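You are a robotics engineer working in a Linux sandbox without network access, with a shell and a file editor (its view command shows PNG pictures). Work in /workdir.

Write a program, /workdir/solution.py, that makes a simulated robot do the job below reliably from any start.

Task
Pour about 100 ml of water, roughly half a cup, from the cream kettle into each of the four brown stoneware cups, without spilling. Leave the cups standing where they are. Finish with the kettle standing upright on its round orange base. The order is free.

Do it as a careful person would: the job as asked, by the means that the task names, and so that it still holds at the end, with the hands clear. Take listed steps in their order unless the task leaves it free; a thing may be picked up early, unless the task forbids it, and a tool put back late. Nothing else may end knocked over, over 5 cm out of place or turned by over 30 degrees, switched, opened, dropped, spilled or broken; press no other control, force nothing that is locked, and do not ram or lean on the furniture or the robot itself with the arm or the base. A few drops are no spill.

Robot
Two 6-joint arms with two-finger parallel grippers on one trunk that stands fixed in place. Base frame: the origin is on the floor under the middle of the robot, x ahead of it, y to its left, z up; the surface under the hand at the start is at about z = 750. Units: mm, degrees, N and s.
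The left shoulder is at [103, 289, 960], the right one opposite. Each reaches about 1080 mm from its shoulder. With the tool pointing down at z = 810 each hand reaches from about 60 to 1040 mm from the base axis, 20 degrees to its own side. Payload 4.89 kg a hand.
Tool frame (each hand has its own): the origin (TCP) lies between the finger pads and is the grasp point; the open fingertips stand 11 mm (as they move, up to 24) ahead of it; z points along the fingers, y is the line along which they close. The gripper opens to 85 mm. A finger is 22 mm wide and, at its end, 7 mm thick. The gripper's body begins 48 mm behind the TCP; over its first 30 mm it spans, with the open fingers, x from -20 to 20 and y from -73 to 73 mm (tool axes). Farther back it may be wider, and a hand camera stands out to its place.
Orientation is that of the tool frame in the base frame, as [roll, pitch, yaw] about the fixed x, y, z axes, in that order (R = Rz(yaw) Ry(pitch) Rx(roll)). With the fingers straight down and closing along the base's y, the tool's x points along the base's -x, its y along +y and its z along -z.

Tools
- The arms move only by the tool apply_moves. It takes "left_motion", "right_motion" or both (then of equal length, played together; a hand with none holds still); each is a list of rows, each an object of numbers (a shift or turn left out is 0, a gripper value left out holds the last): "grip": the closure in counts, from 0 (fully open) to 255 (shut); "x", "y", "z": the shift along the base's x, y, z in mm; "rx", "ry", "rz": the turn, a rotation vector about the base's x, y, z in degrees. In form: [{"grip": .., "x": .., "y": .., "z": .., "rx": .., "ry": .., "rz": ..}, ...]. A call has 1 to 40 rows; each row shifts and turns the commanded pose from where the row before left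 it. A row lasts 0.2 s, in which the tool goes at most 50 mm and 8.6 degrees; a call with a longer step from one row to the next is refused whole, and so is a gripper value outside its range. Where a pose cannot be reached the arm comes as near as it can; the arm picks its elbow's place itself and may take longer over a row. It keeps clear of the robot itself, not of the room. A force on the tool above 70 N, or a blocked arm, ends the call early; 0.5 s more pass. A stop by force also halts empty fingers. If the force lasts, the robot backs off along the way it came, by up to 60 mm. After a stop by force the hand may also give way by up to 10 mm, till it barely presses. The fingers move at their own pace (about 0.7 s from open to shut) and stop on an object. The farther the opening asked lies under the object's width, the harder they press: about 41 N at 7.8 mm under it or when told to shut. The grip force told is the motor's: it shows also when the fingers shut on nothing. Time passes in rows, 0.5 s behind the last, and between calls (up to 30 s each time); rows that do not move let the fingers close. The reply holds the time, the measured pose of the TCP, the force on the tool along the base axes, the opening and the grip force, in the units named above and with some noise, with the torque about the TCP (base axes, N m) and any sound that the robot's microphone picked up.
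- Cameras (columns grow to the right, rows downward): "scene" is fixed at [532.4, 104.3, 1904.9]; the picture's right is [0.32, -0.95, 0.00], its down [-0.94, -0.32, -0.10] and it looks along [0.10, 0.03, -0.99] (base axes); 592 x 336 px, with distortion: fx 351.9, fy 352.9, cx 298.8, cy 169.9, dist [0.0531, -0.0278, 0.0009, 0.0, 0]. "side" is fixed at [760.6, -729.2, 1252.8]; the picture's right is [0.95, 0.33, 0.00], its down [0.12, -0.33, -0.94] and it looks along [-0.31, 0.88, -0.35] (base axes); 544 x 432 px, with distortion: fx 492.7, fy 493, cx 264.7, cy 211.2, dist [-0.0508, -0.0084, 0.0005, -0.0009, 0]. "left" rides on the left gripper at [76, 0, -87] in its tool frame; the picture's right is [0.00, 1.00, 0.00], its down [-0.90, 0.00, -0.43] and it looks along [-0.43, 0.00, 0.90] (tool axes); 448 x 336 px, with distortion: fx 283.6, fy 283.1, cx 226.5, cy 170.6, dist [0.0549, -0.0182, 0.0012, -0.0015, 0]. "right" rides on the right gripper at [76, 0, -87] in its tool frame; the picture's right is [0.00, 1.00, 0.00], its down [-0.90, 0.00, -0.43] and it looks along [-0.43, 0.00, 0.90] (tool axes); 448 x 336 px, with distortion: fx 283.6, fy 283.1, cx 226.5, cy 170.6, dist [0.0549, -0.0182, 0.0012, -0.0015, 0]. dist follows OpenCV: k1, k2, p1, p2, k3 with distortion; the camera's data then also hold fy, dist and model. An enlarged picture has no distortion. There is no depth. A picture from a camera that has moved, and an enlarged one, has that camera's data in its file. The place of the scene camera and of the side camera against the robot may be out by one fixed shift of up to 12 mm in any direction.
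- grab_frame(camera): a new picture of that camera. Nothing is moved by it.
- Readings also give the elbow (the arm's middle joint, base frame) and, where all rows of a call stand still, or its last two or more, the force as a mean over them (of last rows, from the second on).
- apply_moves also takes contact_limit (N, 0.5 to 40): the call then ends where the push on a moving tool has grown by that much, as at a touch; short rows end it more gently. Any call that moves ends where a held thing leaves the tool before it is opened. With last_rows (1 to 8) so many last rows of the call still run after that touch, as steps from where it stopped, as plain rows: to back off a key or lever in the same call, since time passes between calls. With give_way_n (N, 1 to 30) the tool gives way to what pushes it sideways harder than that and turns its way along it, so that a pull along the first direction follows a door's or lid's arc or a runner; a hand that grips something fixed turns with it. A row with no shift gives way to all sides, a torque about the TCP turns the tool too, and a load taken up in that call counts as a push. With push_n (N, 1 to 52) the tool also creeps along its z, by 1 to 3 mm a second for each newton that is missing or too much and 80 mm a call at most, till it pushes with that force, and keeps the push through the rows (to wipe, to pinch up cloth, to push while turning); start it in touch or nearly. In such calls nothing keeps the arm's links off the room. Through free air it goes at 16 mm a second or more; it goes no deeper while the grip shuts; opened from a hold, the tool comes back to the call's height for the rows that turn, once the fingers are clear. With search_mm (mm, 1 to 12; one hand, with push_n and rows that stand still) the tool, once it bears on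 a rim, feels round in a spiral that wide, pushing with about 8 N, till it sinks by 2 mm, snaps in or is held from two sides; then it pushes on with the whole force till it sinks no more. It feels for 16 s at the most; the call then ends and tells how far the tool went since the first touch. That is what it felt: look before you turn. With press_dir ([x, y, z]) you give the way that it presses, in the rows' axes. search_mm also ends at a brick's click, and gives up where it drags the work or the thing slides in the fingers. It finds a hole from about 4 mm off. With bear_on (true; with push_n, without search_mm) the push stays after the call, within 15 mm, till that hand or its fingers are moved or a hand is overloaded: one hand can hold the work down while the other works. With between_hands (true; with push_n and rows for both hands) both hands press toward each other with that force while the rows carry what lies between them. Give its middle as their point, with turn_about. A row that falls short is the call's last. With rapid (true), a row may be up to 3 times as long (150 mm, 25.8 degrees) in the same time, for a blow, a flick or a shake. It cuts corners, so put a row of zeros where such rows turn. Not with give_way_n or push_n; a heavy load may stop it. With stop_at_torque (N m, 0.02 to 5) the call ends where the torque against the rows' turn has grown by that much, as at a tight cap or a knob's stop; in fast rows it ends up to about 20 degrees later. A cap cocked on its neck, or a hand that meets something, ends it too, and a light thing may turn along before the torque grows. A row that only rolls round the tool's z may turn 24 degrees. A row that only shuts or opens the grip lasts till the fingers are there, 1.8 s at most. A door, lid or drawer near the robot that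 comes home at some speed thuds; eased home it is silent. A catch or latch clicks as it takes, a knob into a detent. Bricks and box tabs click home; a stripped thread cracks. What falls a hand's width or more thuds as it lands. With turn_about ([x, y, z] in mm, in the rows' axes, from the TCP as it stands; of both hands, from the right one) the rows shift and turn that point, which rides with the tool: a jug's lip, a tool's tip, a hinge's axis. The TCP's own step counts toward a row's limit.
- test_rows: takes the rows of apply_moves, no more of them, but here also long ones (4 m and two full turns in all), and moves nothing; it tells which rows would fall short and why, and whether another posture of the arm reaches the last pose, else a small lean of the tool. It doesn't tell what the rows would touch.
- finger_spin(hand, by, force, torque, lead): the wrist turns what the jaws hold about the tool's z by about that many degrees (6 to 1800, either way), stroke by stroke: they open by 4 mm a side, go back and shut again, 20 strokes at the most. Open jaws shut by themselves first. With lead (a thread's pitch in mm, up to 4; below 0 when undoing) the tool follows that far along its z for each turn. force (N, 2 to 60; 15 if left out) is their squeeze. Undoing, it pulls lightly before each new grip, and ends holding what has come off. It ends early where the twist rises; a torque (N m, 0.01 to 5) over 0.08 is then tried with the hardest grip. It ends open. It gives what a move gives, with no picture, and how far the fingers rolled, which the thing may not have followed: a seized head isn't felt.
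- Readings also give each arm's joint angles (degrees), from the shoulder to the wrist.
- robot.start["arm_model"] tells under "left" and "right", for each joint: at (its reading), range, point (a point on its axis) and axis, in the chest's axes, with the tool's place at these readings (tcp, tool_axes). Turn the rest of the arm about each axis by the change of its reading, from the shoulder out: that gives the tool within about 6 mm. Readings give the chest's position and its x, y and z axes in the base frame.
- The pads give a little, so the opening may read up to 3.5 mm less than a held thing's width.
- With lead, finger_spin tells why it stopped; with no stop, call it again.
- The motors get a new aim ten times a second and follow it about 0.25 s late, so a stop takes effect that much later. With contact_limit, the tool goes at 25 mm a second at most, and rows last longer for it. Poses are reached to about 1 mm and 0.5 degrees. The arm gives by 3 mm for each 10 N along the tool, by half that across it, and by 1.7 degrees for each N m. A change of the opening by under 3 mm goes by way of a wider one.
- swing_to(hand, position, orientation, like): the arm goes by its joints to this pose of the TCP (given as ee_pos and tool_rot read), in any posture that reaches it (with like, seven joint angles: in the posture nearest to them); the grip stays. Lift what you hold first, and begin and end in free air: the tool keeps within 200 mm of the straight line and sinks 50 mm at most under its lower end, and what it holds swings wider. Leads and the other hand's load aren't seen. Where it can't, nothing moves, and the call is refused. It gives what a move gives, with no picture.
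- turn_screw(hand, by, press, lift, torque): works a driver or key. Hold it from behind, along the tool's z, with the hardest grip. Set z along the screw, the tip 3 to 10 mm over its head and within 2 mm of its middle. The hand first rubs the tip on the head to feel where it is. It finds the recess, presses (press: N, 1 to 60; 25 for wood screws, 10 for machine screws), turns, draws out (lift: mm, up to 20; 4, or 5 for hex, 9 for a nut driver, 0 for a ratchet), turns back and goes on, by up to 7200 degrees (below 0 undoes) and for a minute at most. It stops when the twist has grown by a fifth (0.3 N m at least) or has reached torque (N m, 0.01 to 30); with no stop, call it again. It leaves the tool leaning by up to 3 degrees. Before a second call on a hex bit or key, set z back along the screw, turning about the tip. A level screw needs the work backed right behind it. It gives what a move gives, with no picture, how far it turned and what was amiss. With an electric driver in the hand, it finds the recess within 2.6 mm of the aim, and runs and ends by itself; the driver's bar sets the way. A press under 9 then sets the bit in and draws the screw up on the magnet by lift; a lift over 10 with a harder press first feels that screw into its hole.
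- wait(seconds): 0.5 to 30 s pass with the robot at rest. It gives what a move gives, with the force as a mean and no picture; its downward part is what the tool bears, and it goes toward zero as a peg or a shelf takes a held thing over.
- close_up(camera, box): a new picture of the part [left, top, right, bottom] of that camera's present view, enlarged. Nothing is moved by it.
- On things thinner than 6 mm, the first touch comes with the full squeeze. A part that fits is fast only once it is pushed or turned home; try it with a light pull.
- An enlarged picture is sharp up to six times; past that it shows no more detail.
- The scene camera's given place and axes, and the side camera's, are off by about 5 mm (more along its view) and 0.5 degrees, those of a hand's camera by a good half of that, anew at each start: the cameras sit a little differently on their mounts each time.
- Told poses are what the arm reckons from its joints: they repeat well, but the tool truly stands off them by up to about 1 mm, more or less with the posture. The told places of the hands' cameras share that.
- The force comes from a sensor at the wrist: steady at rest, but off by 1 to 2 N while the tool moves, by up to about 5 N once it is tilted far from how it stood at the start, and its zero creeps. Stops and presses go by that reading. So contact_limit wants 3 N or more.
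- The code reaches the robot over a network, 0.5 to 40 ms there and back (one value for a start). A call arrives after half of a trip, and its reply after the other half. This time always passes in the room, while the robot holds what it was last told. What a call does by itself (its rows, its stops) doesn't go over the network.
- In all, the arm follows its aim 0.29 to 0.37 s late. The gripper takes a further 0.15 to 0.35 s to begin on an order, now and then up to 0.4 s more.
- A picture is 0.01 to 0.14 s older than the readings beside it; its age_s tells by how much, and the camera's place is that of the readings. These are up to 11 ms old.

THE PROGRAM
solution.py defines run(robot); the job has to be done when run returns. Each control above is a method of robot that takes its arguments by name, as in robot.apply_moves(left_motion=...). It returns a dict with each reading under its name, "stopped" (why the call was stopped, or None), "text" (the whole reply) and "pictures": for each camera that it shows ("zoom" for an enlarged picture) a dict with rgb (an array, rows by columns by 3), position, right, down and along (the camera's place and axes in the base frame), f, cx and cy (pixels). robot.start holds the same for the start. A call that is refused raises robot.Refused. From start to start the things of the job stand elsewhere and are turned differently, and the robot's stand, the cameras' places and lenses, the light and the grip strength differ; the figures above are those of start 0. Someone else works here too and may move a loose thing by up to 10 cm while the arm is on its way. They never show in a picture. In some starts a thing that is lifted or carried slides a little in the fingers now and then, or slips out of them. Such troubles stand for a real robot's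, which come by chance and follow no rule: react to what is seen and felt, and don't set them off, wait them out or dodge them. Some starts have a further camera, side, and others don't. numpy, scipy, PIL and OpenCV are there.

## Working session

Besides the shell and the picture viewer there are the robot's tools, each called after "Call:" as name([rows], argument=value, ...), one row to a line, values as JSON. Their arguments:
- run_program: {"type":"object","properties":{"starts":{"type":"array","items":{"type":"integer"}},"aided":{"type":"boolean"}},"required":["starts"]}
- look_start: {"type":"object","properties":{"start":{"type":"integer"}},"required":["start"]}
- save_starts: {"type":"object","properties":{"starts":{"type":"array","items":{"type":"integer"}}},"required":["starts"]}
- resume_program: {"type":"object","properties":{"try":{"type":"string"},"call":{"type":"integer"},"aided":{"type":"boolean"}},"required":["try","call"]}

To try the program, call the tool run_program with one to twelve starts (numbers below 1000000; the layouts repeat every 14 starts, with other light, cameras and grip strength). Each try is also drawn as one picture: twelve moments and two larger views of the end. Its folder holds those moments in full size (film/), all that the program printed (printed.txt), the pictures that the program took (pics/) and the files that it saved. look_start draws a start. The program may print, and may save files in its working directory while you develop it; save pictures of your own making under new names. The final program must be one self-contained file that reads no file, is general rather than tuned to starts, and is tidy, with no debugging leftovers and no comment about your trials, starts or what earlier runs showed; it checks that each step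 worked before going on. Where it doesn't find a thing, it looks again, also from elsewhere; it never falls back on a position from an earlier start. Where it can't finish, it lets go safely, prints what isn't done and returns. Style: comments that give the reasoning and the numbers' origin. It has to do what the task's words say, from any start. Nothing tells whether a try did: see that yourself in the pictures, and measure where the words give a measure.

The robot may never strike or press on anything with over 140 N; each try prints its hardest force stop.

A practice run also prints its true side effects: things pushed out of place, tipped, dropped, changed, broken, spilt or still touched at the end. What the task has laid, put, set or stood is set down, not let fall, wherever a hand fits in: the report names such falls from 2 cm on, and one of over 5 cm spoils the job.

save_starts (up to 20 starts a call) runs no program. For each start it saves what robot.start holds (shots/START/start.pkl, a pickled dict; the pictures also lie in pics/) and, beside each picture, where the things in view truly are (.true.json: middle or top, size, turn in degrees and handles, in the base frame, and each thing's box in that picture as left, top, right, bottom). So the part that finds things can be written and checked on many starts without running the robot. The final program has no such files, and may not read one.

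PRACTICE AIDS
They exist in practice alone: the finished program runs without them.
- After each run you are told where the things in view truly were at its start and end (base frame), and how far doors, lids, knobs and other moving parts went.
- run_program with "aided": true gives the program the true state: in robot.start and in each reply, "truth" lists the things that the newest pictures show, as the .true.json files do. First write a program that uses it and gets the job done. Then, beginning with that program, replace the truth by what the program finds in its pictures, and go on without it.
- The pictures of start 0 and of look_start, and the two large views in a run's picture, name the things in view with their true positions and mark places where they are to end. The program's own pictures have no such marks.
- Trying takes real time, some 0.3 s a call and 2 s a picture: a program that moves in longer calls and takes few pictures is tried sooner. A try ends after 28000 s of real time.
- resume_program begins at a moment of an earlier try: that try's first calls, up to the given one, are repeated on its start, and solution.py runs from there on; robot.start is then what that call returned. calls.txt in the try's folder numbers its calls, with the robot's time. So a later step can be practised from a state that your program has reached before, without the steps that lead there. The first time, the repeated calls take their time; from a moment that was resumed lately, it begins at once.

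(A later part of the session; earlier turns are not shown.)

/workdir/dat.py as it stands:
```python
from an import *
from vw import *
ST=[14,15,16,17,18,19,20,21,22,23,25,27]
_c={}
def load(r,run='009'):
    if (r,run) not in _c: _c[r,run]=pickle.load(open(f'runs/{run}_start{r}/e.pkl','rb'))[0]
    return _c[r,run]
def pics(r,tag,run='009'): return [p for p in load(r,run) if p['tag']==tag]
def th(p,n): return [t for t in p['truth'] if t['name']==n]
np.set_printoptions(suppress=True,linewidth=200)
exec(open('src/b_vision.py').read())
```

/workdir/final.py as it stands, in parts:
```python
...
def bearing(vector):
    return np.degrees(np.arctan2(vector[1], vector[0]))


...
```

Call:
run_program(starts=[28,29,30,31,32,33,34,35,36,37,38,40])

```text
start 28: the program ran to its end; ended at 429 s after 253 calls; force stops 0; side effects: none; picture: runs/011_start28/film.png
truly, at the start (base frame, mm): electric kettle middle [566.0, -188.0, 824.0], turned 10.0 degrees; stoneware cup middle [715.0, 204.0, 785.0], turned -91.0 degrees; stoneware cup middle [816.0, 315.0, 785.0], turned -66.0 degrees; stoneware cup middle [590.0, 323.0, 785.0], turned -14.0 degrees; stoneware cup middle [601.0, 118.0, 785.0], turned 138.0 degrees; kettle base top [812.0, 505.0, 766.0], turned -90.0 degrees; kettle lid middle [550.0, -191.0, 896.0], turned to 0.0 degrees (shut 0.0, open 80.0); kettle lid button middle [621.0, -178.0, 898.0], slid to -0.0 (shut 0.0, open 3.0); mobile phone middle [563.0, 429.0, 755.0], turned -84.0 degrees; kettle switch middle [627.0, -177.0, 765.0], turned to -0.0 degrees (shut 0.0, open 14.0); earbud case lid middle [682.0, 496.0, 770.0], turned to -0.0 degrees (shut 0.0, open 100.0); earbud case middle [682.0, 496.0, 757.0], turned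 -66.0 degrees; lipstick middle [725.0, 503.0, 755.0], turned -74.0 degrees; kettle cord middle [744.0, 565.0, 753.0]; desk light switch rocker middle [80.0, 584.0, 1143.0], turned to 7.0 degrees (shut -7.0, open 7.0)
truly, at the end (base frame, mm): electric kettle middle [797.0, 499.0, 848.0], turned 145.0 degrees; stoneware cup middle [715.0, 204.0, 785.0], turned -91.0 degrees; stoneware cup middle [816.0, 315.0, 785.0], turned -66.0 degrees; stoneware cup middle [590.0, 323.0, 785.0], turned -14.0 degrees; stoneware cup middle [601.0, 118.0, 785.0], turned 138.0 degrees; kettle base top [812.0, 505.0, 766.0], turned -90.0 degrees; desk light switch rocker middle [80.0, 584.0, 1143.0], turned to 7.0 degrees (shut -7.0, open 7.0); mobile phone middle [563.0, 429.0, 755.0], turned -84.0 degrees; tea bag middle [497.0, -660.0, 760.0]; teaspoon middle [532.0, -578.0, 757.0], turned -2.0 degrees; tea bag middle [560.0, -658.0, 760.0]; bamboo dish middle [560.0, -658.0, 757.0], turned -89.0 degrees
truly, parts that move: kettle lid turns from 0 (shut) to 80 (open) degrees: 0 at the start, 0 to 0 on the way, 0 at the end; kettle lid button slides from 0 (shut) to 3 (open) mm: -0 at the start, -0 to -0 on the way, -0 at the end; kettle switch turns from 0 (shut) to 14 (open) degrees: -0 at the start, -0 to -0 on the way, -0 at the end; earbud case lid turns from 0 (shut) to 100 (open) degrees: -0 at the start, -0 to -0 on the way, -0 at the end; desk light switch rocker turns from -7 (shut) to 7 (open) degrees: 7 at the start, 7 to 7 on the way, 7 at the end
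Trouble: the kettle is not standing where it was
Trouble: not found: base, kettle
Trouble: not found: base, kettle
Trouble: not found: base, kettle
Done: cup 1 holds about 93 ml.
Done: cup 2 holds about 100 ml.
Done: cup 3 holds about 120 ml.
Done: cup 4 holds about 105 ml.
Not done: the kettle is not on its base.

start 29: the program ran to its end; ended at 301 s after 146 calls; force stops 0; side effects: none; picture: runs/011_start29/film.png
truly, at the start (base frame, mm): electric kettle middle [520.0, -122.0, 824.0], turned -77.0 degrees; stoneware cup middle [717.0, 133.0, 785.0], turned -149.0 degrees; stoneware cup middle [892.0, 122.0, 785.0], turned -138.0 degrees; stoneware cup middle [811.0, 355.0, 785.0], turned 163.0 degrees; stoneware cup middle [525.0, 175.0, 785.0], turned -61.0 degrees; kettle base top [947.0, 296.0, 766.0], turned -89.0 degrees; kettle lid middle [516.0, -106.0, 896.0], turned to 0.0 degrees (shut 0.0, open 80.0); kettle lid button middle [532.0, -177.0, 898.0], slid to -0.0 (shut 0.0, open 3.0); kettle switch middle [534.0, -183.0, 765.0], turned to -0.0 degrees (shut 0.0, open 14.0); mobile phone middle [613.0, 429.0, 755.0], turned -84.0 degrees; desk light switch rocker middle [130.0, 585.0, 1143.0], turned to 7.0 degrees (shut -7.0, open 7.0); earbud case lid middle [732.0, 496.0, 770.0], turned to -0.0 degrees (shut 0.0, open 100.0); earbud case middle [732.0, 496.0, 757.0], turned -66.0 degrees
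truly, at the end (base frame, mm): electric kettle middle [960.0, 284.0, 840.0], turned -58.0 degrees; stoneware cup middle [717.0, 133.0, 785.0], turned -149.0 degrees; stoneware cup middle [892.0, 122.0, 785.0], turned -138.0 degrees; stoneware cup middle [811.0, 355.0, 785.0], turned 163.0 degrees; stoneware cup middle [525.0, 175.0, 785.0], turned -61.0 degrees; kettle base top [949.0, 297.0, 766.0], turned -88.0 degrees; desk light switch rocker middle [130.0, 585.0, 1143.0], turned to 7.0 degrees (shut -7.0, open 7.0); mobile phone middle [613.0, 429.0, 755.0], turned -84.0 degrees; tea bag middle [547.0, -660.0, 760.0]; teaspoon middle [582.0, -578.0, 757.0], turned -2.0 degrees
truly, parts that move: kettle lid turns from 0 (shut) to 80 (open) degrees: 0 at the start, 0 to 0 on the way, 0 at the end; kettle lid button slides from 0 (shut) to 3 (open) mm: -0 at the start, -0 to -0 on the way, -0 at the end; kettle switch turns from 0 (shut) to 14 (open) degrees: -0 at the start, -0 to -0 on the way, 0 at the end; desk light switch rocker turns from -7 (shut) to 7 (open) degrees: 7 at the start, 7 to 7 on the way, 7 at the end; earbud case lid turns from 0 (shut) to 100 (open) degrees: -0 at the start, -0 to -0 on the way, -0 at the end
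Done: cup 1 holds about 92 ml.
Not done: cup 2 holds about 126 ml.
Done: cup 3 holds about 115 ml.
Done: cup 4 holds about 99 ml.
Done: the kettle is on its base.

start 30: the program ran to its end; ended at 248 s after 115 calls; force stops 0; side effects: none; picture: runs/011_start30/film.png
truly, at the start (base frame, mm): electric kettle middle [660.0, -113.0, 824.0], turned 1.0 degrees; stoneware cup middle [959.0, 114.0, 785.0], turned 172.0 degrees; stoneware cup middle [793.0, 15.0, 785.0], turned -92.0 degrees; stoneware cup middle [700.0, 192.0, 785.0], turned -7.0 degrees; stoneware cup middle [625.0, 78.0, 785.0], turned -134.0 degrees; kettle base top [812.0, 505.0, 766.0], turned -90.0 degrees; mobile phone middle [563.0, 429.0, 755.0], turned -84.0 degrees; kettle lid middle [643.0, -113.0, 896.0], turned to 0.0 degrees (shut 0.0, open 80.0); earbud case lid middle [682.0, 496.0, 770.0], turned to -0.0 degrees (shut 0.0, open 100.0); earbud case middle [682.0, 496.0, 757.0], turned -66.0 degrees; lipstick middle [724.0, 503.0, 755.0], turned -74.0 degrees; kettle lid button middle [715.0, -112.0, 898.0], slid to -0.0 (shut 0.0, open 3.0); kettle cord middle [744.0, 565.0, 753.0]; kettle base middle [812.0, 505.0, 764.0], turned -90.0 degrees; bottle cap middle [950.0, 523.0, 924.0], turned -52.0 degrees
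truly, at the end (base frame, mm): electric kettle middle [798.0, 510.0, 840.0], turned 167.0 degrees; stoneware cup middle [959.0, 114.0, 785.0], turned 172.0 degrees; stoneware cup middle [793.0, 15.0, 785.0], turned -92.0 degrees; stoneware cup middle [700.0, 192.0, 785.0], turned -7.0 degrees; stoneware cup middle [625.0, 78.0, 785.0], turned -134.0 degrees; kettle base top [812.0, 505.0, 766.0], turned -90.0 degrees; desk light switch rocker middle [80.0, 585.0, 1143.0], turned to 7.0 degrees (shut -7.0, open 7.0); mobile phone middle [563.0, 429.0, 755.0], turned -84.0 degrees; tea bag middle [497.0, -660.0, 760.0]; teaspoon middle [532.0, -578.0, 757.0], turned -2.0 degrees; tea bag middle [560.0, -658.0, 760.0]; bamboo dish middle [560.0, -658.0, 757.0], turned -89.0 degrees
truly, parts that move: kettle lid turns from 0 (shut) to 80 (open) degrees: 0 at the start, 0 to 0 on the way, 0 at the end; earbud case lid turns from 0 (shut) to 100 (open) degrees: -0 at the start, -0 to -0 on the way, -0 at the end; kettle lid button slides from 0 (shut) to 3 (open) mm: -0 at the start, -0 to -0 on the way, -0 at the end; desk light switch rocker turns from -7 (shut) to 7 (open) degrees: 7 at the start, 7 to 7 on the way, 7 at the end; kettle switch turns from 0 (shut) to 14 (open) degrees: -0 at the start, -0 to -0 on the way, 0 at the end
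Done: cup 1 holds about 95 ml.
Done: cup 2 holds about 101 ml.
Done: cup 3 holds about 112 ml.
Done: cup 4 holds about 106 ml.
Done: the kettle is on its base.

start 31: the program ran to its end; ended at 276 s after 133 calls; force stops 0; side effects: none; picture: runs/011_start31/film.png
truly, at the start (base frame, mm): electric kettle middle [589.0, 10.0, 824.0], turned -23.0 degrees; stoneware cup middle [884.0, 352.0, 785.0], turned -14.0 degrees; stoneware cup middle [911.0, -11.0, 785.0], turned 96.0 degrees; stoneware cup middle [652.0, 258.0, 785.0], turned -129.0 degrees; stoneware cup middle [478.0, 262.0, 785.0], turned 145.0 degrees; kettle base top [812.0, 555.0, 766.0], turned -90.0 degrees; kettle lid middle [574.0, 17.0, 896.0], turned to 0.0 degrees (shut 0.0, open 80.0); kettle lid button middle [641.0, -11.0, 898.0], slid to -0.0 (shut 0.0, open 3.0); mobile phone middle [563.0, 479.0, 755.0], turned -84.0 degrees; kettle switch middle [646.0, -14.0, 765.0], turned to -0.0 degrees (shut 0.0, open 14.0); desk light switch rocker middle [80.0, 634.0, 1143.0], turned to 7.0 degrees (shut -7.0, open 7.0); earbud case lid middle [682.0, 546.0, 770.0], turned to -0.0 degrees (shut 0.0, open 100.0); earbud case middle [682.0, 546.0, 757.0], turned -66.0 degrees
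truly, at the end (base frame, mm): electric kettle middle [798.0, 557.0, 840.0], turned 166.0 degrees; stoneware cup middle [884.0, 352.0, 785.0], turned -14.0 degrees; stoneware cup middle [911.0, -11.0, 785.0], turned 96.0 degrees; stoneware cup middle [652.0, 258.0, 785.0], turned -129.0 degrees; stoneware cup middle [478.0, 262.0, 785.0], turned 145.0 degrees; kettle base top [812.0, 555.0, 766.0], turned -90.0 degrees; tea bag middle [497.0, -610.0, 760.0]; teaspoon middle [532.0, -528.0, 757.0], turned -2.0 degrees; desk light switch rocker middle [80.0, 634.0, 1143.0], turned to 7.0 degrees (shut -7.0, open 7.0); mobile phone middle [563.0, 479.0, 755.0], turned -84.0 degrees; tea bag middle [560.0, -608.0, 760.0]; bamboo dish middle [560.0, -608.0, 757.0], turned -89.0 degrees
truly, parts that move: kettle lid turns from 0 (shut) to 80 (open) degrees: 0 at the start, 0 to 0 on the way, 0 at the end; kettle lid button slides from 0 (shut) to 3 (open) mm: -0 at the start, -0 to -0 on the way, -0 at the end; kettle switch turns from 0 (shut) to 14 (open) degrees: -0 at the start, -0 to -0 on the way, 0 at the end; desk light switch rocker turns from -7 (shut) to 7 (open) degrees: 7 at the start, 7 to 7 on the way, 7 at the end; earbud case lid turns from 0 (shut) to 100 (open) degrees: -0 at the start, -0 to -0 on the way, -0 at the end
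Done: cup 1 holds about 98 ml.
Done: cup 2 holds about 99 ml.
Not done: cup 3 holds about 122 ml.
Done: cup 4 holds about 103 ml.
Done: the kettle is on its base.

start 32: the program ran to its end; ended at 215 s after 103 calls; force stops 0; side effects: none; picture: runs/011_start32/film.png
truly, at the start (base frame, mm): electric kettle middle [501.0, -35.0, 824.0], turned 33.0 degrees; stoneware cup middle [784.0, 222.0, 785.0], turned 120.0 degrees; stoneware cup middle [943.0, 257.0, 785.0], turned 42.0 degrees; stoneware cup middle [502.0, 263.0, 785.0], turned -3.0 degrees; stoneware cup middle [610.0, 222.0, 785.0], turned -121.0 degrees; kettle base top [812.0, 505.0, 766.0], turned -90.0 degrees; kettle lid middle [487.0, -44.0, 896.0], turned to 0.0 degrees (shut 0.0, open 80.0); kettle lid button middle [548.0, -4.0, 898.0], slid to -0.0 (shut 0.0, open 3.0); mobile phone middle [563.0, 429.0, 755.0], turned -84.0 degrees; earbud case lid middle [682.0, 496.0, 770.0], turned to -0.0 degrees (shut 0.0, open 100.0); earbud case middle [682.0, 496.0, 757.0], turned -66.0 degrees; lipstick middle [724.0, 503.0, 755.0], turned -74.0 degrees; kettle cord middle [744.0, 565.0, 753.0]; kettle base middle [812.0, 505.0, 764.0], turned -90.0 degrees
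truly, at the end (base frame, mm): electric kettle middle [795.0, 507.0, 840.0], turned 164.0 degrees; stoneware cup middle [784.0, 222.0, 785.0], turned 120.0 degrees; stoneware cup middle [943.0, 257.0, 785.0], turned 42.0 degrees; stoneware cup middle [502.0, 263.0, 785.0], turned -3.0 degrees; stoneware cup middle [610.0, 222.0, 785.0], turned -121.0 degrees; kettle base top [812.0, 505.0, 766.0], turned -90.0 degrees; desk light switch rocker middle [80.0, 585.0, 1143.0], turned to 7.0 degrees (shut -7.0, open 7.0); mobile phone middle [563.0, 429.0, 755.0], turned -84.0 degrees; tea bag middle [497.0, -660.0, 760.0]; teaspoon middle [532.0, -578.0, 757.0], turned -2.0 degrees; tea bag middle [560.0, -658.0, 760.0]; bamboo dish middle [560.0, -658.0, 757.0], turned -89.0 degrees
truly, parts that move: kettle lid turns from 0 (shut) to 80 (open) degrees: 0 at the start, 0 to 0 on the way, 0 at the end; kettle lid button slides from 0 (shut) to 3 (open) mm: -0 at the start, -0 to -0 on the way, -0 at the end; earbud case lid turns from 0 (shut) to 100 (open) degrees: -0 at the start, -0 to -0 on the way, -0 at the end; desk light switch rocker turns from -7 (shut) to 7 (open) degrees: 7 at the start, 7 to 7 on the way, 7 at the end; kettle switch turns from 0 (shut) to 14 (open) degrees: -0 at the start, -0 to -0 on the way, 0 at the end
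Done: cup 1 holds about 98 ml.
Done: cup 2 holds about 101 ml.
Done: cup 3 holds about 103 ml.
Done: cup 4 holds about 107 ml.
Done: the kettle is on its base.

start 33: the program ran to its end; ended at 209 s after 103 calls; force stops 0; side effects: none; picture: runs/011_start33/film.png
truly, at the start (base frame, mm): electric kettle middle [731.0, -87.0, 824.0], turned 44.0 degrees; stoneware cup middle [791.0, 155.0, 785.0], turned 127.0 degrees; stoneware cup middle [966.0, 98.0, 785.0], turned -177.0 degrees; stoneware cup middle [527.0, 110.0, 785.0], turned -14.0 degrees; stoneware cup middle [671.0, 84.0, 785.0], turned -111.0 degrees; kettle base top [834.0, 367.0, 766.0], turned -173.0 degrees; kettle lid middle [719.0, -98.0, 896.0], turned to 0.0 degrees (shut 0.0, open 80.0); mobile phone middle [613.0, 429.0, 755.0], turned -84.0 degrees; earbud case lid middle [732.0, 496.0, 770.0], turned to -0.0 degrees (shut 0.0, open 100.0); earbud case middle [732.0, 496.0, 757.0], turned -66.0 degrees; lipstick middle [775.0, 503.0, 755.0], turned -74.0 degrees; kettle lid button middle [771.0, -48.0, 898.0], slid to -0.0 (shut 0.0, open 3.0); kettle base middle [834.0, 367.0, 764.0], turned -173.0 degrees; kettle cord middle [839.0, 523.0, 761.0]; bottle cap middle [1000.0, 523.0, 924.0], turned -52.0 degrees; water bottle middle [1000.0, 523.0, 839.0], turned -52.0 degrees
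truly, at the end (base frame, mm): electric kettle middle [828.0, 383.0, 840.0], turned 117.0 degrees; stoneware cup middle [791.0, 155.0, 785.0], turned 127.0 degrees; stoneware cup middle [966.0, 98.0, 785.0], turned -177.0 degrees; stoneware cup middle [527.0, 110.0, 785.0], turned -14.0 degrees; stoneware cup middle [671.0, 84.0, 785.0], turned -111.0 degrees; kettle base top [834.0, 367.0, 766.0], turned -173.0 degrees; desk light switch rocker middle [130.0, 584.0, 1143.0], turned to 7.0 degrees (shut -7.0, open 7.0); mobile phone middle [613.0, 429.0, 755.0], turned -84.0 degrees; tea bag middle [547.0, -660.0, 760.0]; teaspoon middle [582.0, -578.0, 757.0], turned -2.0 degrees
truly, parts that move: kettle lid turns from 0 (shut) to 80 (open) degrees: 0 at the start, 0 to 0 on the way, 0 at the end; earbud case lid turns from 0 (shut) to 100 (open) degrees: -0 at the start, -0 to -0 on the way, -0 at the end; kettle lid button slides from 0 (shut) to 3 (open) mm: -0 at the start, -0 to -0 on the way, -0 at the end; desk light switch rocker turns from -7 (shut) to 7 (open) degrees: 7 at the start, 7 to 7 on the way, 7 at the end; kettle switch turns from 0 (shut) to 14 (open) degrees: -0 at the start, -0 to -0 on the way, 0 at the end
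Done: cup 1 holds about 95 ml.
Done: cup 2 holds about 95 ml.
Done: cup 3 holds about 112 ml.
Done: cup 4 holds about 97 ml.
Done: the kettle is on its base.

start 34: the program ran to its end; ended at 475 s after 222 calls; force stops 0; side effects: none; picture: runs/011_start34/film.png
truly, at the start (base frame, mm): electric kettle middle [657.0, -24.0, 824.0], turned 13.0 degrees; stoneware cup middle [973.0, 362.0, 785.0], turned -152.0 degrees; stoneware cup middle [850.0, 162.0, 785.0], turned -10.0 degrees; stoneware cup middle [631.0, 218.0, 785.0], turned 97.0 degrees; stoneware cup middle [520.0, 144.0, 785.0], turned -19.0 degrees; kettle base top [862.0, 505.0, 766.0], turned -90.0 degrees; kettle lid middle [641.0, -28.0, 896.0], turned to 0.0 degrees (shut 0.0, open 80.0); kettle lid button middle [712.0, -12.0, 898.0], slid to -0.0 (shut 0.0, open 3.0); desk light switch rocker middle [130.0, 585.0, 1143.0], turned to 7.0 degrees (shut -7.0, open 7.0); kettle switch middle [718.0, -11.0, 765.0], turned to -0.0 degrees (shut 0.0, open 14.0); mobile phone middle [613.0, 429.0, 755.0], turned -84.0 degrees
truly, at the end (base frame, mm): electric kettle middle [848.0, 508.0, 840.0], turned 168.0 degrees; stoneware cup middle [973.0, 362.0, 785.0], turned -152.0 degrees; stoneware cup middle [850.0, 162.0, 785.0], turned -10.0 degrees; stoneware cup middle [631.0, 218.0, 785.0], turned 97.0 degrees; stoneware cup middle [520.0, 144.0, 785.0], turned -19.0 degrees; kettle base top [862.0, 505.0, 766.0], turned -90.0 degrees; desk light switch rocker middle [130.0, 585.0, 1143.0], turned to 7.0 degrees (shut -7.0, open 7.0); mobile phone middle [613.0, 429.0, 755.0], turned -84.0 degrees; tea bag middle [547.0, -660.0, 760.0]; teaspoon middle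 [582.0, -578.0, 757.0], turned -2.0 degrees
truly, parts that move: kettle lid turns from 0 (shut) to 80 (open) degrees: 0 at the start, 0 to 0 on the way, 0 at the end; kettle lid button slides from 0 (shut) to 3 (open) mm: -0 at the start, -0 to -0 on the way, -0 at the end; desk light switch rocker turns from -7 (shut) to 7 (open) degrees: 7 at the start, 7 to 7 on the way, 7 at the end; kettle switch turns from 0 (shut) to 14 (open) degrees: -0 at the start, -0 to -0 on the way, 0 at the end; top desk drawer slides from 0 (shut) to 360 (open) mm: 0 at the start, 0 to 0 on the way, 0 at the end; earbud case lid turns from 0 (shut) to 100 (open) degrees: -0 at the start, -0 to -0 on the way, -0 at the end
Not done: cup 1 holds about 125 ml.
Done: cup 2 holds about 94 ml.
Done: cup 3 holds about 106 ml.
Done: cup 4 holds about 108 ml.
Done: the kettle is on its base.

start 35: the program ran to its end; ended at 356 s after 175 calls; force stops 0; side effects: spilled 117 ml or g; something was spilt; picture: runs/011_start35/film.png
truly, at the start (base frame, mm): electric kettle middle [557.0, -71.0, 824.0], turned 170.0 degrees; stoneware cup middle [759.0, 304.0, 785.0], turned -15.0 degrees; stoneware cup middle [625.0, 266.0, 785.0], turned 19.0 degrees; stoneware cup middle [653.0, 109.0, 785.0], turned -40.0 degrees; stoneware cup middle [453.0, 160.0, 785.0], turned 144.0 degrees; kettle base top [812.0, 505.0, 766.0], turned -90.0 degrees; kettle lid button middle [502.0, -62.0, 898.0], slid to -0.0 (shut 0.0, open 3.0); kettle lid middle [573.0, -74.0, 896.0], turned to 0.0 degrees (shut 0.0, open 80.0); mobile phone middle [563.0, 429.0, 755.0], turned -84.0 degrees; kettle switch middle [496.0, -61.0, 765.0], turned to -0.0 degrees (shut 0.0,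 open 14.0); earbud case lid middle [682.0, 496.0, 770.0], turned to -0.0 degrees (shut 0.0, open 100.0); earbud case middle [682.0, 496.0, 757.0], turned -66.0 degrees; lipstick middle [724.0, 503.0, 755.0], turned -74.0 degrees; kettle cord middle [744.0, 565.0, 753.0]; kettle base middle [812.0, 505.0, 764.0], turned -90.0 degrees; bottle cap middle [950.0, 523.0, 924.0], turned -52.0 degrees
truly, at the end (base frame, mm): electric kettle middle [798.0, 509.0, 840.0], turned 165.0 degrees; stoneware cup middle [759.0, 304.0, 785.0], turned -15.0 degrees; stoneware cup middle [625.0, 266.0, 785.0], turned 19.0 degrees; stoneware cup middle [653.0, 109.0, 785.0], turned -40.0 degrees; stoneware cup middle [453.0, 160.0, 785.0], turned 144.0 degrees; kettle base top [811.0, 505.0, 766.0], turned -90.0 degrees; desk light switch rocker middle [80.0, 585.0, 1143.0], turned to 7.0 degrees (shut -7.0, open 7.0); mobile phone middle [563.0, 429.0, 755.0], turned -84.0 degrees; tea bag middle [497.0, -660.0, 760.0]; teaspoon middle [532.0, -578.0, 757.0], turned -2.0 degrees; tea bag middle [560.0, -658.0, 760.0]; bamboo dish middle [560.0, -658.0, 757.0], turned -89.0 degrees
truly, parts that move: kettle lid button slides from 0 (shut) to 3 (open) mm: -0 at the start, -0 to -0 on the way, -0 at the end; kettle lid turns from 0 (shut) to 80 (open) degrees: 0 at the start, 0 to 0 on the way, 0 at the end; kettle switch turns from 0 (shut) to 14 (open) degrees: -0 at the start, -0 to -0 on the way, 0 at the end; earbud case lid turns from 0 (shut) to 100 (open) degrees: -0 at the start, -0 to -0 on the way, -0 at the end; desk light switch rocker turns from -7 (shut) to 7 (open) degrees: 7 at the start, 7 to 7 on the way, 7 at the end
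Done: cup 1 holds about 101 ml.
Done: cup 2 holds about 98 ml.
Done: cup 3 holds about 101 ml.
Done: cup 4 holds about 99 ml.
Done: the kettle is on its base.

start 36: the program ran to its end; ended at 355 s after 166 calls; force stops 0; side effects: none; picture: runs/011_start36/film.png
truly, at the start (base frame, mm): electric kettle middle [679.0, -87.0, 824.0], turned 147.0 degrees; stoneware cup middle [691.0, 125.0, 785.0], turned 34.0 degrees; stoneware cup middle [935.0, 50.0, 785.0], turned -140.0 degrees; stoneware cup middle [544.0, 271.0, 785.0], turned -40.0 degrees; stoneware cup middle [497.0, -25.0, 785.0], turned -146.0 degrees; kettle base top [812.0, 505.0, 766.0], turned -90.0 degrees; kettle lid button middle [632.0, -57.0, 898.0], slid to -0.0 (shut 0.0, open 3.0); kettle lid middle [693.0, -96.0, 896.0], turned to 0.0 degrees (shut 0.0, open 80.0); earbud case lid middle [682.0, 496.0, 770.0], turned to -0.0 degrees (shut 0.0, open 100.0); mobile phone middle [563.0, 429.0, 755.0], turned -84.0 degrees; earbud case middle [682.0, 496.0, 757.0], turned -66.0 degrees; lipstick middle [724.0, 503.0, 755.0], turned -74.0 degrees; bottle cap middle [950.0, 523.0, 924.0], turned -52.0 degrees; kettle switch middle [627.0, -53.0, 765.0], turned to -0.0 degrees (shut 0.0, open 14.0); kettle cord middle [744.0, 565.0, 753.0]; kettle base middle [812.0, 505.0, 764.0], turned -90.0 degrees
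truly, at the end (base frame, mm): electric kettle middle [796.0, 506.0, 840.0], turned 168.0 degrees; stoneware cup middle [691.0, 125.0, 785.0], turned 34.0 degrees; stoneware cup middle [935.0, 50.0, 785.0], turned -140.0 degrees; stoneware cup middle [544.0, 271.0, 785.0], turned -40.0 degrees; stoneware cup middle [497.0, -25.0, 785.0], turned -146.0 degrees; kettle base top [812.0, 505.0, 766.0], turned -90.0 degrees; desk light switch rocker middle [80.0, 585.0, 1143.0], turned to 7.0 degrees (shut -7.0, open 7.0); mobile phone middle [563.0, 429.0, 755.0], turned -84.0 degrees; tea bag middle [497.0, -660.0, 760.0]; teaspoon middle [532.0, -578.0, 757.0], turned -2.0 degrees; tea bag middle [560.0, -658.0, 760.0]; bamboo dish middle [560.0, -658.0, 757.0], turned -89.0 degrees
truly, parts that move: kettle lid button slides from 0 (shut) to 3 (open) mm: -0 at the start, -0 to -0 on the way, -0 at the end; kettle lid turns from 0 (shut) to 80 (open) degrees: 0 at the start, 0 to 0 on the way, 0 at the end; earbud case lid turns from 0 (shut) to 100 (open) degrees: -0 at the start, -0 to -0 on the way, -0 at the end; kettle switch turns from 0 (shut) to 14 (open) degrees: -0 at the start, -0 to -0 on the way, 0 at the end; desk light switch rocker turns from -7 (shut) to 7 (open) degrees: 7 at the start, 7 to 7 on the way, 7 at the end
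Done: cup 1 holds about 101 ml.
Not done: cup 2 holds about 123 ml.
Done: cup 3 holds about 91 ml.
Done: cup 4 holds about 98 ml.
Done: the kettle is on its base.

start 37: the program ran to its end; ended at 225 s after 109 calls; force stops 0; side effects: none; picture: runs/011_start37/film.png
truly, at the start (base frame, mm): electric kettle middle [723.0, -133.0, 824.0], turned 156.0 degrees; stoneware cup middle [749.0, 146.0, 785.0], turned -74.0 degrees; stoneware cup middle [702.0, 25.0, 785.0], turned 117.0 degrees; stoneware cup middle [550.0, 274.0, 785.0], turned 138.0 degrees; stoneware cup middle [560.0, 158.0, 785.0], turned -93.0 degrees; kettle base top [812.0, 505.0, 766.0], turned -90.0 degrees; kettle lid button middle [672.0, -111.0, 898.0], slid to -0.0 (shut 0.0, open 3.0); kettle lid middle [738.0, -140.0, 896.0], turned to 0.0 degrees (shut 0.0, open 80.0); kettle switch middle [666.0, -108.0, 765.0], turned to -0.0 degrees (shut 0.0, open 14.0); mobile phone middle [563.0, 429.0, 755.0], turned -84.0 degrees; earbud case lid middle [682.0, 496.0, 770.0], turned to -0.0 degrees (shut 0.0, open 100.0); earbud case middle [682.0, 496.0, 757.0], turned -66.0 degrees; lipstick middle [725.0, 503.0, 755.0], turned -74.0 degrees; bottle cap middle [950.0, 523.0, 924.0], turned -52.0 degrees; kettle base middle [812.0, 505.0, 764.0], turned -90.0 degrees; kettle cord middle [744.0, 565.0, 753.0]
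truly, at the end (base frame, mm): electric kettle middle [823.0, 494.0, 840.0], turned -33.0 degrees; stoneware cup middle [749.0, 146.0, 785.0], turned -74.0 degrees; stoneware cup middle [702.0, 25.0, 785.0], turned 117.0 degrees; stoneware cup middle [550.0, 274.0, 785.0], turned 138.0 degrees; stoneware cup middle [560.0, 158.0, 785.0], turned -93.0 degrees; kettle base top [811.0, 504.0, 766.0], turned -91.0 degrees; desk light switch rocker middle [80.0, 584.0, 1143.0], turned to 7.0 degrees (shut -7.0, open 7.0); mobile phone middle [563.0, 429.0, 755.0], turned -84.0 degrees; tea bag middle [497.0, -660.0, 760.0]; teaspoon middle [532.0, -578.0, 757.0], turned -2.0 degrees; tea bag middle [560.0, -658.0, 760.0]; bamboo dish middle [560.0, -658.0, 757.0], turned -89.0 degrees
truly, parts that move: kettle lid button slides from 0 (shut) to 3 (open) mm: -0 at the start, -0 to -0 on the way, -0 at the end; kettle lid turns from 0 (shut) to 80 (open) degrees: 0 at the start, 0 to 0 on the way, 0 at the end; kettle switch turns from 0 (shut) to 14 (open) degrees: -0 at the start, -0 to -0 on the way, 0 at the end; earbud case lid turns from 0 (shut) to 100 (open) degrees: -0 at the start, -0 to -0 on the way, -0 at the end; desk light switch rocker turns from -7 (shut) to 7 (open) degrees: 7 at the start, 7 to 7 on the way, 7 at the end
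Done: cup 1 holds about 100 ml.
Done: cup 2 holds about 99 ml.
Done: cup 3 holds about 111 ml.
Done: cup 4 holds about 106 ml.
Done: the kettle is on its base.

start 38: the program ran to its end; ended at 625 s after 546 calls; force stops 0; side effects: none; picture: runs/011_start38/film.png
truly, at the start (base frame, mm): electric kettle middle [889.0, -161.0, 824.0], turned 32.0 degrees; stoneware cup middle [825.0, 197.0, 785.0], turned 93.0 degrees; stoneware cup middle [724.0, 334.0, 785.0], turned -8.0 degrees; stoneware cup middle [584.0, 92.0, 785.0], turned -120.0 degrees; stoneware cup middle [467.0, 260.0, 785.0], turned -127.0 degrees; kettle base top [812.0, 505.0, 766.0], turned -90.0 degrees; kettle lid middle [875.0, -169.0, 896.0], turned to 0.0 degrees (shut 0.0, open 80.0); mobile phone middle [563.0, 429.0, 755.0], turned -84.0 degrees; kettle lid button middle [937.0, -131.0, 898.0], slid to -0.0 (shut 0.0, open 3.0); earbud case lid middle [682.0, 496.0, 770.0], turned to -0.0 degrees (shut 0.0, open 100.0); earbud case middle [682.0, 496.0, 757.0], turned -66.0 degrees; lipstick middle [725.0, 503.0, 755.0], turned -74.0 degrees; cleaning cloth middle [645.0, -411.0, 755.0], its own corners [[497.0, -362.0, 751.0], [633.0, -545.0, 751.0], [775.0, -464.0, 775.0], [644.0, -292.0, 773.0]], 66% lying open
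truly, at the end (base frame, mm): electric kettle middle [889.0, -161.0, 824.0], turned 32.0 degrees; stoneware cup middle [825.0, 197.0, 785.0], turned 93.0 degrees; stoneware cup middle [724.0, 334.0, 785.0], turned -8.0 degrees; stoneware cup middle [584.0, 92.0, 785.0], turned -120.0 degrees; stoneware cup middle [467.0, 260.0, 785.0], turned -127.0 degrees; kettle base top [812.0, 505.0, 766.0], turned -90.0 degrees; desk light switch rocker middle [80.0, 584.0, 1143.0], turned to 7.0 degrees (shut -7.0, open 7.0); mobile phone middle [563.0, 429.0, 755.0], turned -84.0 degrees; tea bag middle [497.0, -660.0, 760.0]; teaspoon middle [532.0, -578.0, 757.0], turned -2.0 degrees; tea bag middle [560.0, -658.0, 760.0]; bamboo dish middle [560.0, -658.0, 757.0], turned -89.0 degrees
truly, parts that move: kettle lid turns from 0 (shut) to 80 (open) degrees: 0 at the start, 0 to 0 on the way, 0 at the end; kettle lid button slides from 0 (shut) to 3 (open) mm: -0 at the start, -0 to -0 on the way, -0 at the end; earbud case lid turns from 0 (shut) to 100 (open) degrees: -0 at the start, -0 to -0 on the way, -0 at the end; desk light switch rocker turns from -7 (shut) to 7 (open) degrees: 7 at the start, 7 to 7 on the way, 7 at the end; kettle switch turns from 0 (shut) to 14 (open) degrees: -0 at the start, -0 to -0 on the way, -0 at the end
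Trouble: no hand has room at the kettle's handle
Trouble: no hand has room at the kettle's handle
Trouble: no hand has room at the kettle's handle
Trouble: no hand has room at the kettle's handle
Trouble: no hand has room at the kettle's handle
Trouble: no hand has room at the kettle's handle
Trouble: no hand has room at the kettle's handle
Trouble: no hand has room at the kettle's handle
Trouble: no hand has room at the kettle's handle
Trouble: no hand has room at the kettle's handle
Trouble: no hand has room at the kettle's handle
Trouble: no hand has room at the kettle's handle
Trouble: no hand has room at the kettle's handle
Trouble: no hand has room at the kettle's handle
Trouble: no hand has room at the kettle's handle
Trouble: no hand has room at the kettle's handle
Trouble: no hand has room at the kettle's handle
Trouble: no hand has room at the kettle's handle
Trouble: no hand has room at the kettle's handle
Trouble: no hand has room at the kettle's handle
Trouble: no hand has room at the kettle's handle
Trouble: no hand has room at the kettle's handle
Trouble: no hand has room at the kettle's handle
Trouble: no hand has room at the kettle's handle
Trouble: no hand has room at the kettle's handle
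Trouble: no hand has room at the kettle's handle
Trouble: no hand has room at the kettle's handle
Trouble: no hand has room at the kettle's handle
Trouble: no hand has room at the kettle's handle
Trouble: no hand has room at the kettle's handle
Trouble: no hand has room at the kettle's handle
Trouble: no hand has room at the kettle's handle
Trouble: no hand has room at the kettle's handle
Trouble: no hand has room at the kettle's handle
Trouble: no hand has room at the kettle's handle
Trouble: no hand has room at the kettle's handle
Not done: cup 1 holds about 0 ml.
Not done: cup 2 holds about 0 ml.
Not done: cup 3 holds about 0 ml.
Not done: cup 4 holds about 0 ml.
Not done: the kettle is not on its base.

start 40: the program ran to its end; ended at 327 s after 158 calls; force stops 0; side effects: none; picture: runs/011_start40/film.png
truly, at the start (base frame, mm): electric kettle middle [864.0, -108.0, 824.0], turned 146.0 degrees; stoneware cup middle [977.0, 143.0, 785.0], turned 179.0 degrees; stoneware cup middle [832.0, 132.0, 785.0], turned 77.0 degrees; stoneware cup middle [727.0, 211.0, 785.0], turned 104.0 degrees; stoneware cup middle [499.0, 88.0, 785.0], turned -67.0 degrees; kettle base top [862.0, 555.0, 766.0], turned -90.0 degrees; mobile phone middle [613.0, 479.0, 755.0], turned -84.0 degrees; earbud case lid middle [732.0, 546.0, 770.0], turned to -0.0 degrees (shut 0.0, open 100.0); earbud case middle [732.0, 546.0, 757.0], turned -66.0 degrees; lipstick middle [774.0, 553.0, 755.0], turned -74.0 degrees; kettle lid button middle [818.0, -76.0, 898.0], slid to -0.0 (shut 0.0, open 3.0); kettle cord middle [794.0, 615.0, 753.0]
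truly, at the end (base frame, mm): electric kettle middle [847.0, 555.0, 840.0], turned 170.0 degrees; stoneware cup middle [977.0, 143.0, 785.0], turned 179.0 degrees; stoneware cup middle [832.0, 132.0, 785.0], turned 77.0 degrees; stoneware cup middle [727.0, 211.0, 785.0], turned 104.0 degrees; stoneware cup middle [499.0, 88.0, 785.0], turned -67.0 degrees; kettle base top [861.0, 554.0, 766.0], turned -89.0 degrees; tea bag middle [547.0, -610.0, 760.0]; teaspoon middle [582.0, -528.0, 757.0], turned -2.0 degrees; mobile phone middle [613.0, 479.0, 755.0], turned -84.0 degrees
truly, parts that move: earbud case lid turns from 0 (shut) to 100 (open) degrees: -0 at the start, -0 to -0 on the way, -0 at the end; kettle lid button slides from 0 (shut) to 3 (open) mm: -0 at the start, -0 to -0 on the way, -0 at the end; kettle lid turns from 0 (shut) to 80 (open) degrees: 0 at the start, 0 to 0 on the way, 0 at the end; kettle switch turns from 0 (shut) to 14 (open) degrees: -0 at the start, -0 to -0 on the way, 0 at the end; top desk drawer slides from 0 (shut) to 360 (open) mm: 0 at the start, 0 to 0 on the way, 0 at the end
Done: cup 1 holds about 112 ml.
Done: cup 2 holds about 103 ml.
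Done: cup 3 holds about 105 ml.
Done: cup 4 holds about 112 ml.
Done: the kettle is on its base.
```

```bash
cd /workdir && cat > lg4.py <<'E'
import pickle,sys,numpy as np
from dat import *
np.set_printoptions(precision=1,suppress=True,linewidth=200)
run,s=sys.argv[1:3]; a,b=map(int,sys.argv[3:5]); full=len(sys.argv)>5
OUT,LOG,EV=pickle.load(open(f'runs/{run}_start{s}/e.pkl','rb'))
for i,(n,k,rep,who,load,side) in enumerate(LOG):
    if a<=i<=b and who:
        if 'left_ee_pos' in rep:
            if full or rep['stopped']: print(i,'%.0f'%rep['time_s'],who[-1],rep['left_ee_pos'],rep['left_tool_rot'],'F',rep['left_wrist_force'],rep['left_grip_width'],rep['left_grip_force'],np.array(rep['left_joint angles']).round().astype(int),'STOP' if rep['stopped'] else '')
        elif who[-1]!='look_at_desk' or any(e[2]==k for e in EV):
            print(i,'  ',*who[-2:],'#%d'%k,*[('water %.0f %.2f'%(3.55*(e[3][0]-12),e[3][1]) if e[0]=='water_line' else f'{e[1][:-6]} {e[3][2] if e[1][0:2]=="ha" else e[3][0][:2,3]} {e[3][1]:.2f}'+(' yaw %.0f'%bearing(e[3][0][:,0]) if e[1][0]=='h' else '')) for e in EV if e[2]==k])
E
python lg4.py 011 35 0 200
```

```text
11    tour look_at_desk #7 corner [995.2 600. ] 0.77 base [809. 506.] 0.94 lid [569.  -63.5] 0.95 heading [571.2 -77. ] 0.93 yaw -10 cup [756.5 304.2] 0.81 cup [449.2 157.8] 0.80 cup [650.8 107.2] 0.78 cup [621.5 265.5] 0.79
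12    survey calibrate #8 fingers [358.8 332.6] 0.80 cup [754.5 302.8] 0.60 cup [658.  113.2] 0.26 cup [621.5 265.5] 0.62 cup [450.  160.5] 0.70
13    survey calibrate #9 fingers [ 329.7 -478.8] 0.75 cup [726.2 289.8] 0.00 cup [620.5  92.8] 0.00 cup [591.2 251. ] 0.00 cup [419.  143.2] 0.00
16    take look_down_on_kettle #10 lid [573.5 -75.8] 0.90 heading [573.5 -75.8] 0.55 yaw -10
19    hold take #11 handle [ 0.8 -0.5] 0.84 yaw -10
23    hold lean #12 handle [2.8 2.5 6.8] 0.84 yaw -15
25    fill look_past_kettle #13 rim [760.5 301. ] 0.96 water 111 0.15
28    fill pour #14 cup [758.  302.8] 0.68
29    pour lean #15 handle [2.8 1.5 5.2] 0.83 yaw -53
34    hold lean #16 handle [1.5 2.2 1. ] 0.81 yaw -49
36    fill look_past_kettle #17 rim [758.2 303.2] 0.93 water 71 0.92
39    fill pour #18 cup [757.5 302.8] 0.66
40    pour lean #19 handle [2.5 3.  2.8] 0.86 yaw -51
44    hold lean #20 handle [2.5 3.8 2. ] 0.78 yaw -50
46    fill look_past_kettle #21 rim [758.  303.2] 0.94 water 101 0.99
47    hold lean #22 handle [0.5 4.5 1.5] 0.85 yaw -76
49    fill look_past_kettle #23 rim [650.2 106.8] 0.90 water 115 0.15
52    fill pour #24 cup [650.  107.2] 0.55
53    pour lean #25 handle [-1.   7.   0.5] 0.82 yaw -156
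58    hold lean #26 handle [-0.8  7.   0.2] 0.74 yaw -156
60    fill look_past_kettle #27 rim [650.2 111.8] 0.89 water 98 0.90
61    hold lean #28 handle [1.  5.5 2.2] 0.91 yaw -167
63    fill look_past_kettle #29 rim [622.5 268.5] 0.97 water 78 0.18
66    fill pour #30 cup [622.2 265.2] 0.66
67    pour lean #31 handle [3.  5.8 2.5] 0.76 yaw -81
72    hold lean #32 handle [2.  5.2 1.5] 0.74 yaw -80
74    fill look_past_kettle #33 rim [622.5 269. ] 0.97 water 101 0.92
75    hold lean #34 handle [0.5 6.2 1. ] 0.88 yaw -121
77    fill look_past_kettle #35 rim [450.  159.2] 0.92 water 59 0.20
80    fill pour #36 cup [449.2 157.8] 0.60
81    pour lean #37 handle [3.2 9.2 2. ] 0.84 yaw -63
83    hold lean #38 handle [ 1.2 10.2  1.2] 0.81 yaw -62
85    set_down lean #39 handle [ 0.5 10.5  1.5] 0.78 yaw -91
87 172 set_down [441.2, -126.1, 861.4] [-177.6, 60.4, -178.0] F [2.5, 0.9, -5.1] 14.8 27.8 [ 59  45   0 108 196 138  40] STOP
93    take look_down_on_kettle #40 lid [ 452.5 -221.5] 0.91 heading [ 452.5 -221.5] 0.60 yaw -93
96    hold take #41 handle [0. 3.] 0.91 yaw -90
100    hold lean #42 handle [0.8 7.2 6.8] 0.84 yaw -96
102    fill look_past_kettle #43 rim [450.2 158. ] 0.90 water 132 0.21
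105    pour lean #44 handle [ 1.  10.2  0.2] 0.82 yaw -54
107    hold lean #45 handle [ 0.8 -0.2  0. ] 0.72 yaw -54
109    fill look_past_kettle #46 rim [450.8 158. ] 0.92 water 126 0.20
112    pour lean #47 handle [0.8 0.5 2.2] 0.68 yaw -51
117    hold lean #48 handle [ 0.  11.2  0.2] 0.74 yaw -49
119    set_down lean #49 handle [ 0.5 10.   8. ] 0.64 yaw -35
121 248 set_down [789.9, 173.4, 869.8] [-178.4, 60.8, -118.6] F [0.8, -0.9, 1.1] 14.8 27.6 [ 24  53   0  76 140 150  79] STOP
127    take look_down_on_kettle #50 lid [889.5 154. ] 0.88 heading [889.5 154. ] 0.53 yaw -28
130    hold take #51 handle [0.  1.5] 0.90 yaw -27
134    hold lean #52 handle [ 1.8 -1.   1. ] 0.79 yaw -28
136    fill look_past_kettle #53 rim [452.8 159. ] 0.93 water 109 0.17
139    fill pour #54 cup [451.8 156. ] 0.68
140    pour lean #55 handle [ 1.8 -1.5  1.8] 0.87 yaw -52
145    hold lean #56 handle [ 1.2 -1.2  0.8] 0.93 yaw -50
147    fill look_past_kettle #57 rim [452.8 159.2] 0.94 water 75 0.99
150    fill pour #58 cup [451.5 156. ] 0.70
151    pour lean #59 handle [1.5 2.5 1. ] 0.79 yaw -57
156    hold lean #60 handle [2.  2.2 1.5] 0.83 yaw -58
158    fill look_past_kettle #61 rim [452.8 158.8] 0.95 water 99 0.99
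159    hold lean #62 handle [0.8 3.  0.8] 0.90 yaw -61
161    seat look_past_kettle #63 base [812.5 502.5] 0.80
163    set_down lean #64 handle [2.8 5.2 1.8] 0.72 yaw -16
165 341 set_down [717.9, 515.0, 878.8] [-178.9, 54.4, -104.2] F [1.4, -1.4, -4.2] 14.5 27.0 [ -4  39   0 103 167 140  60] STOP
170    seat look_down_on_kettle #65 lid [814.2 502.5] 0.83 heading [814.2 502.5] 0.62 yaw -19
```

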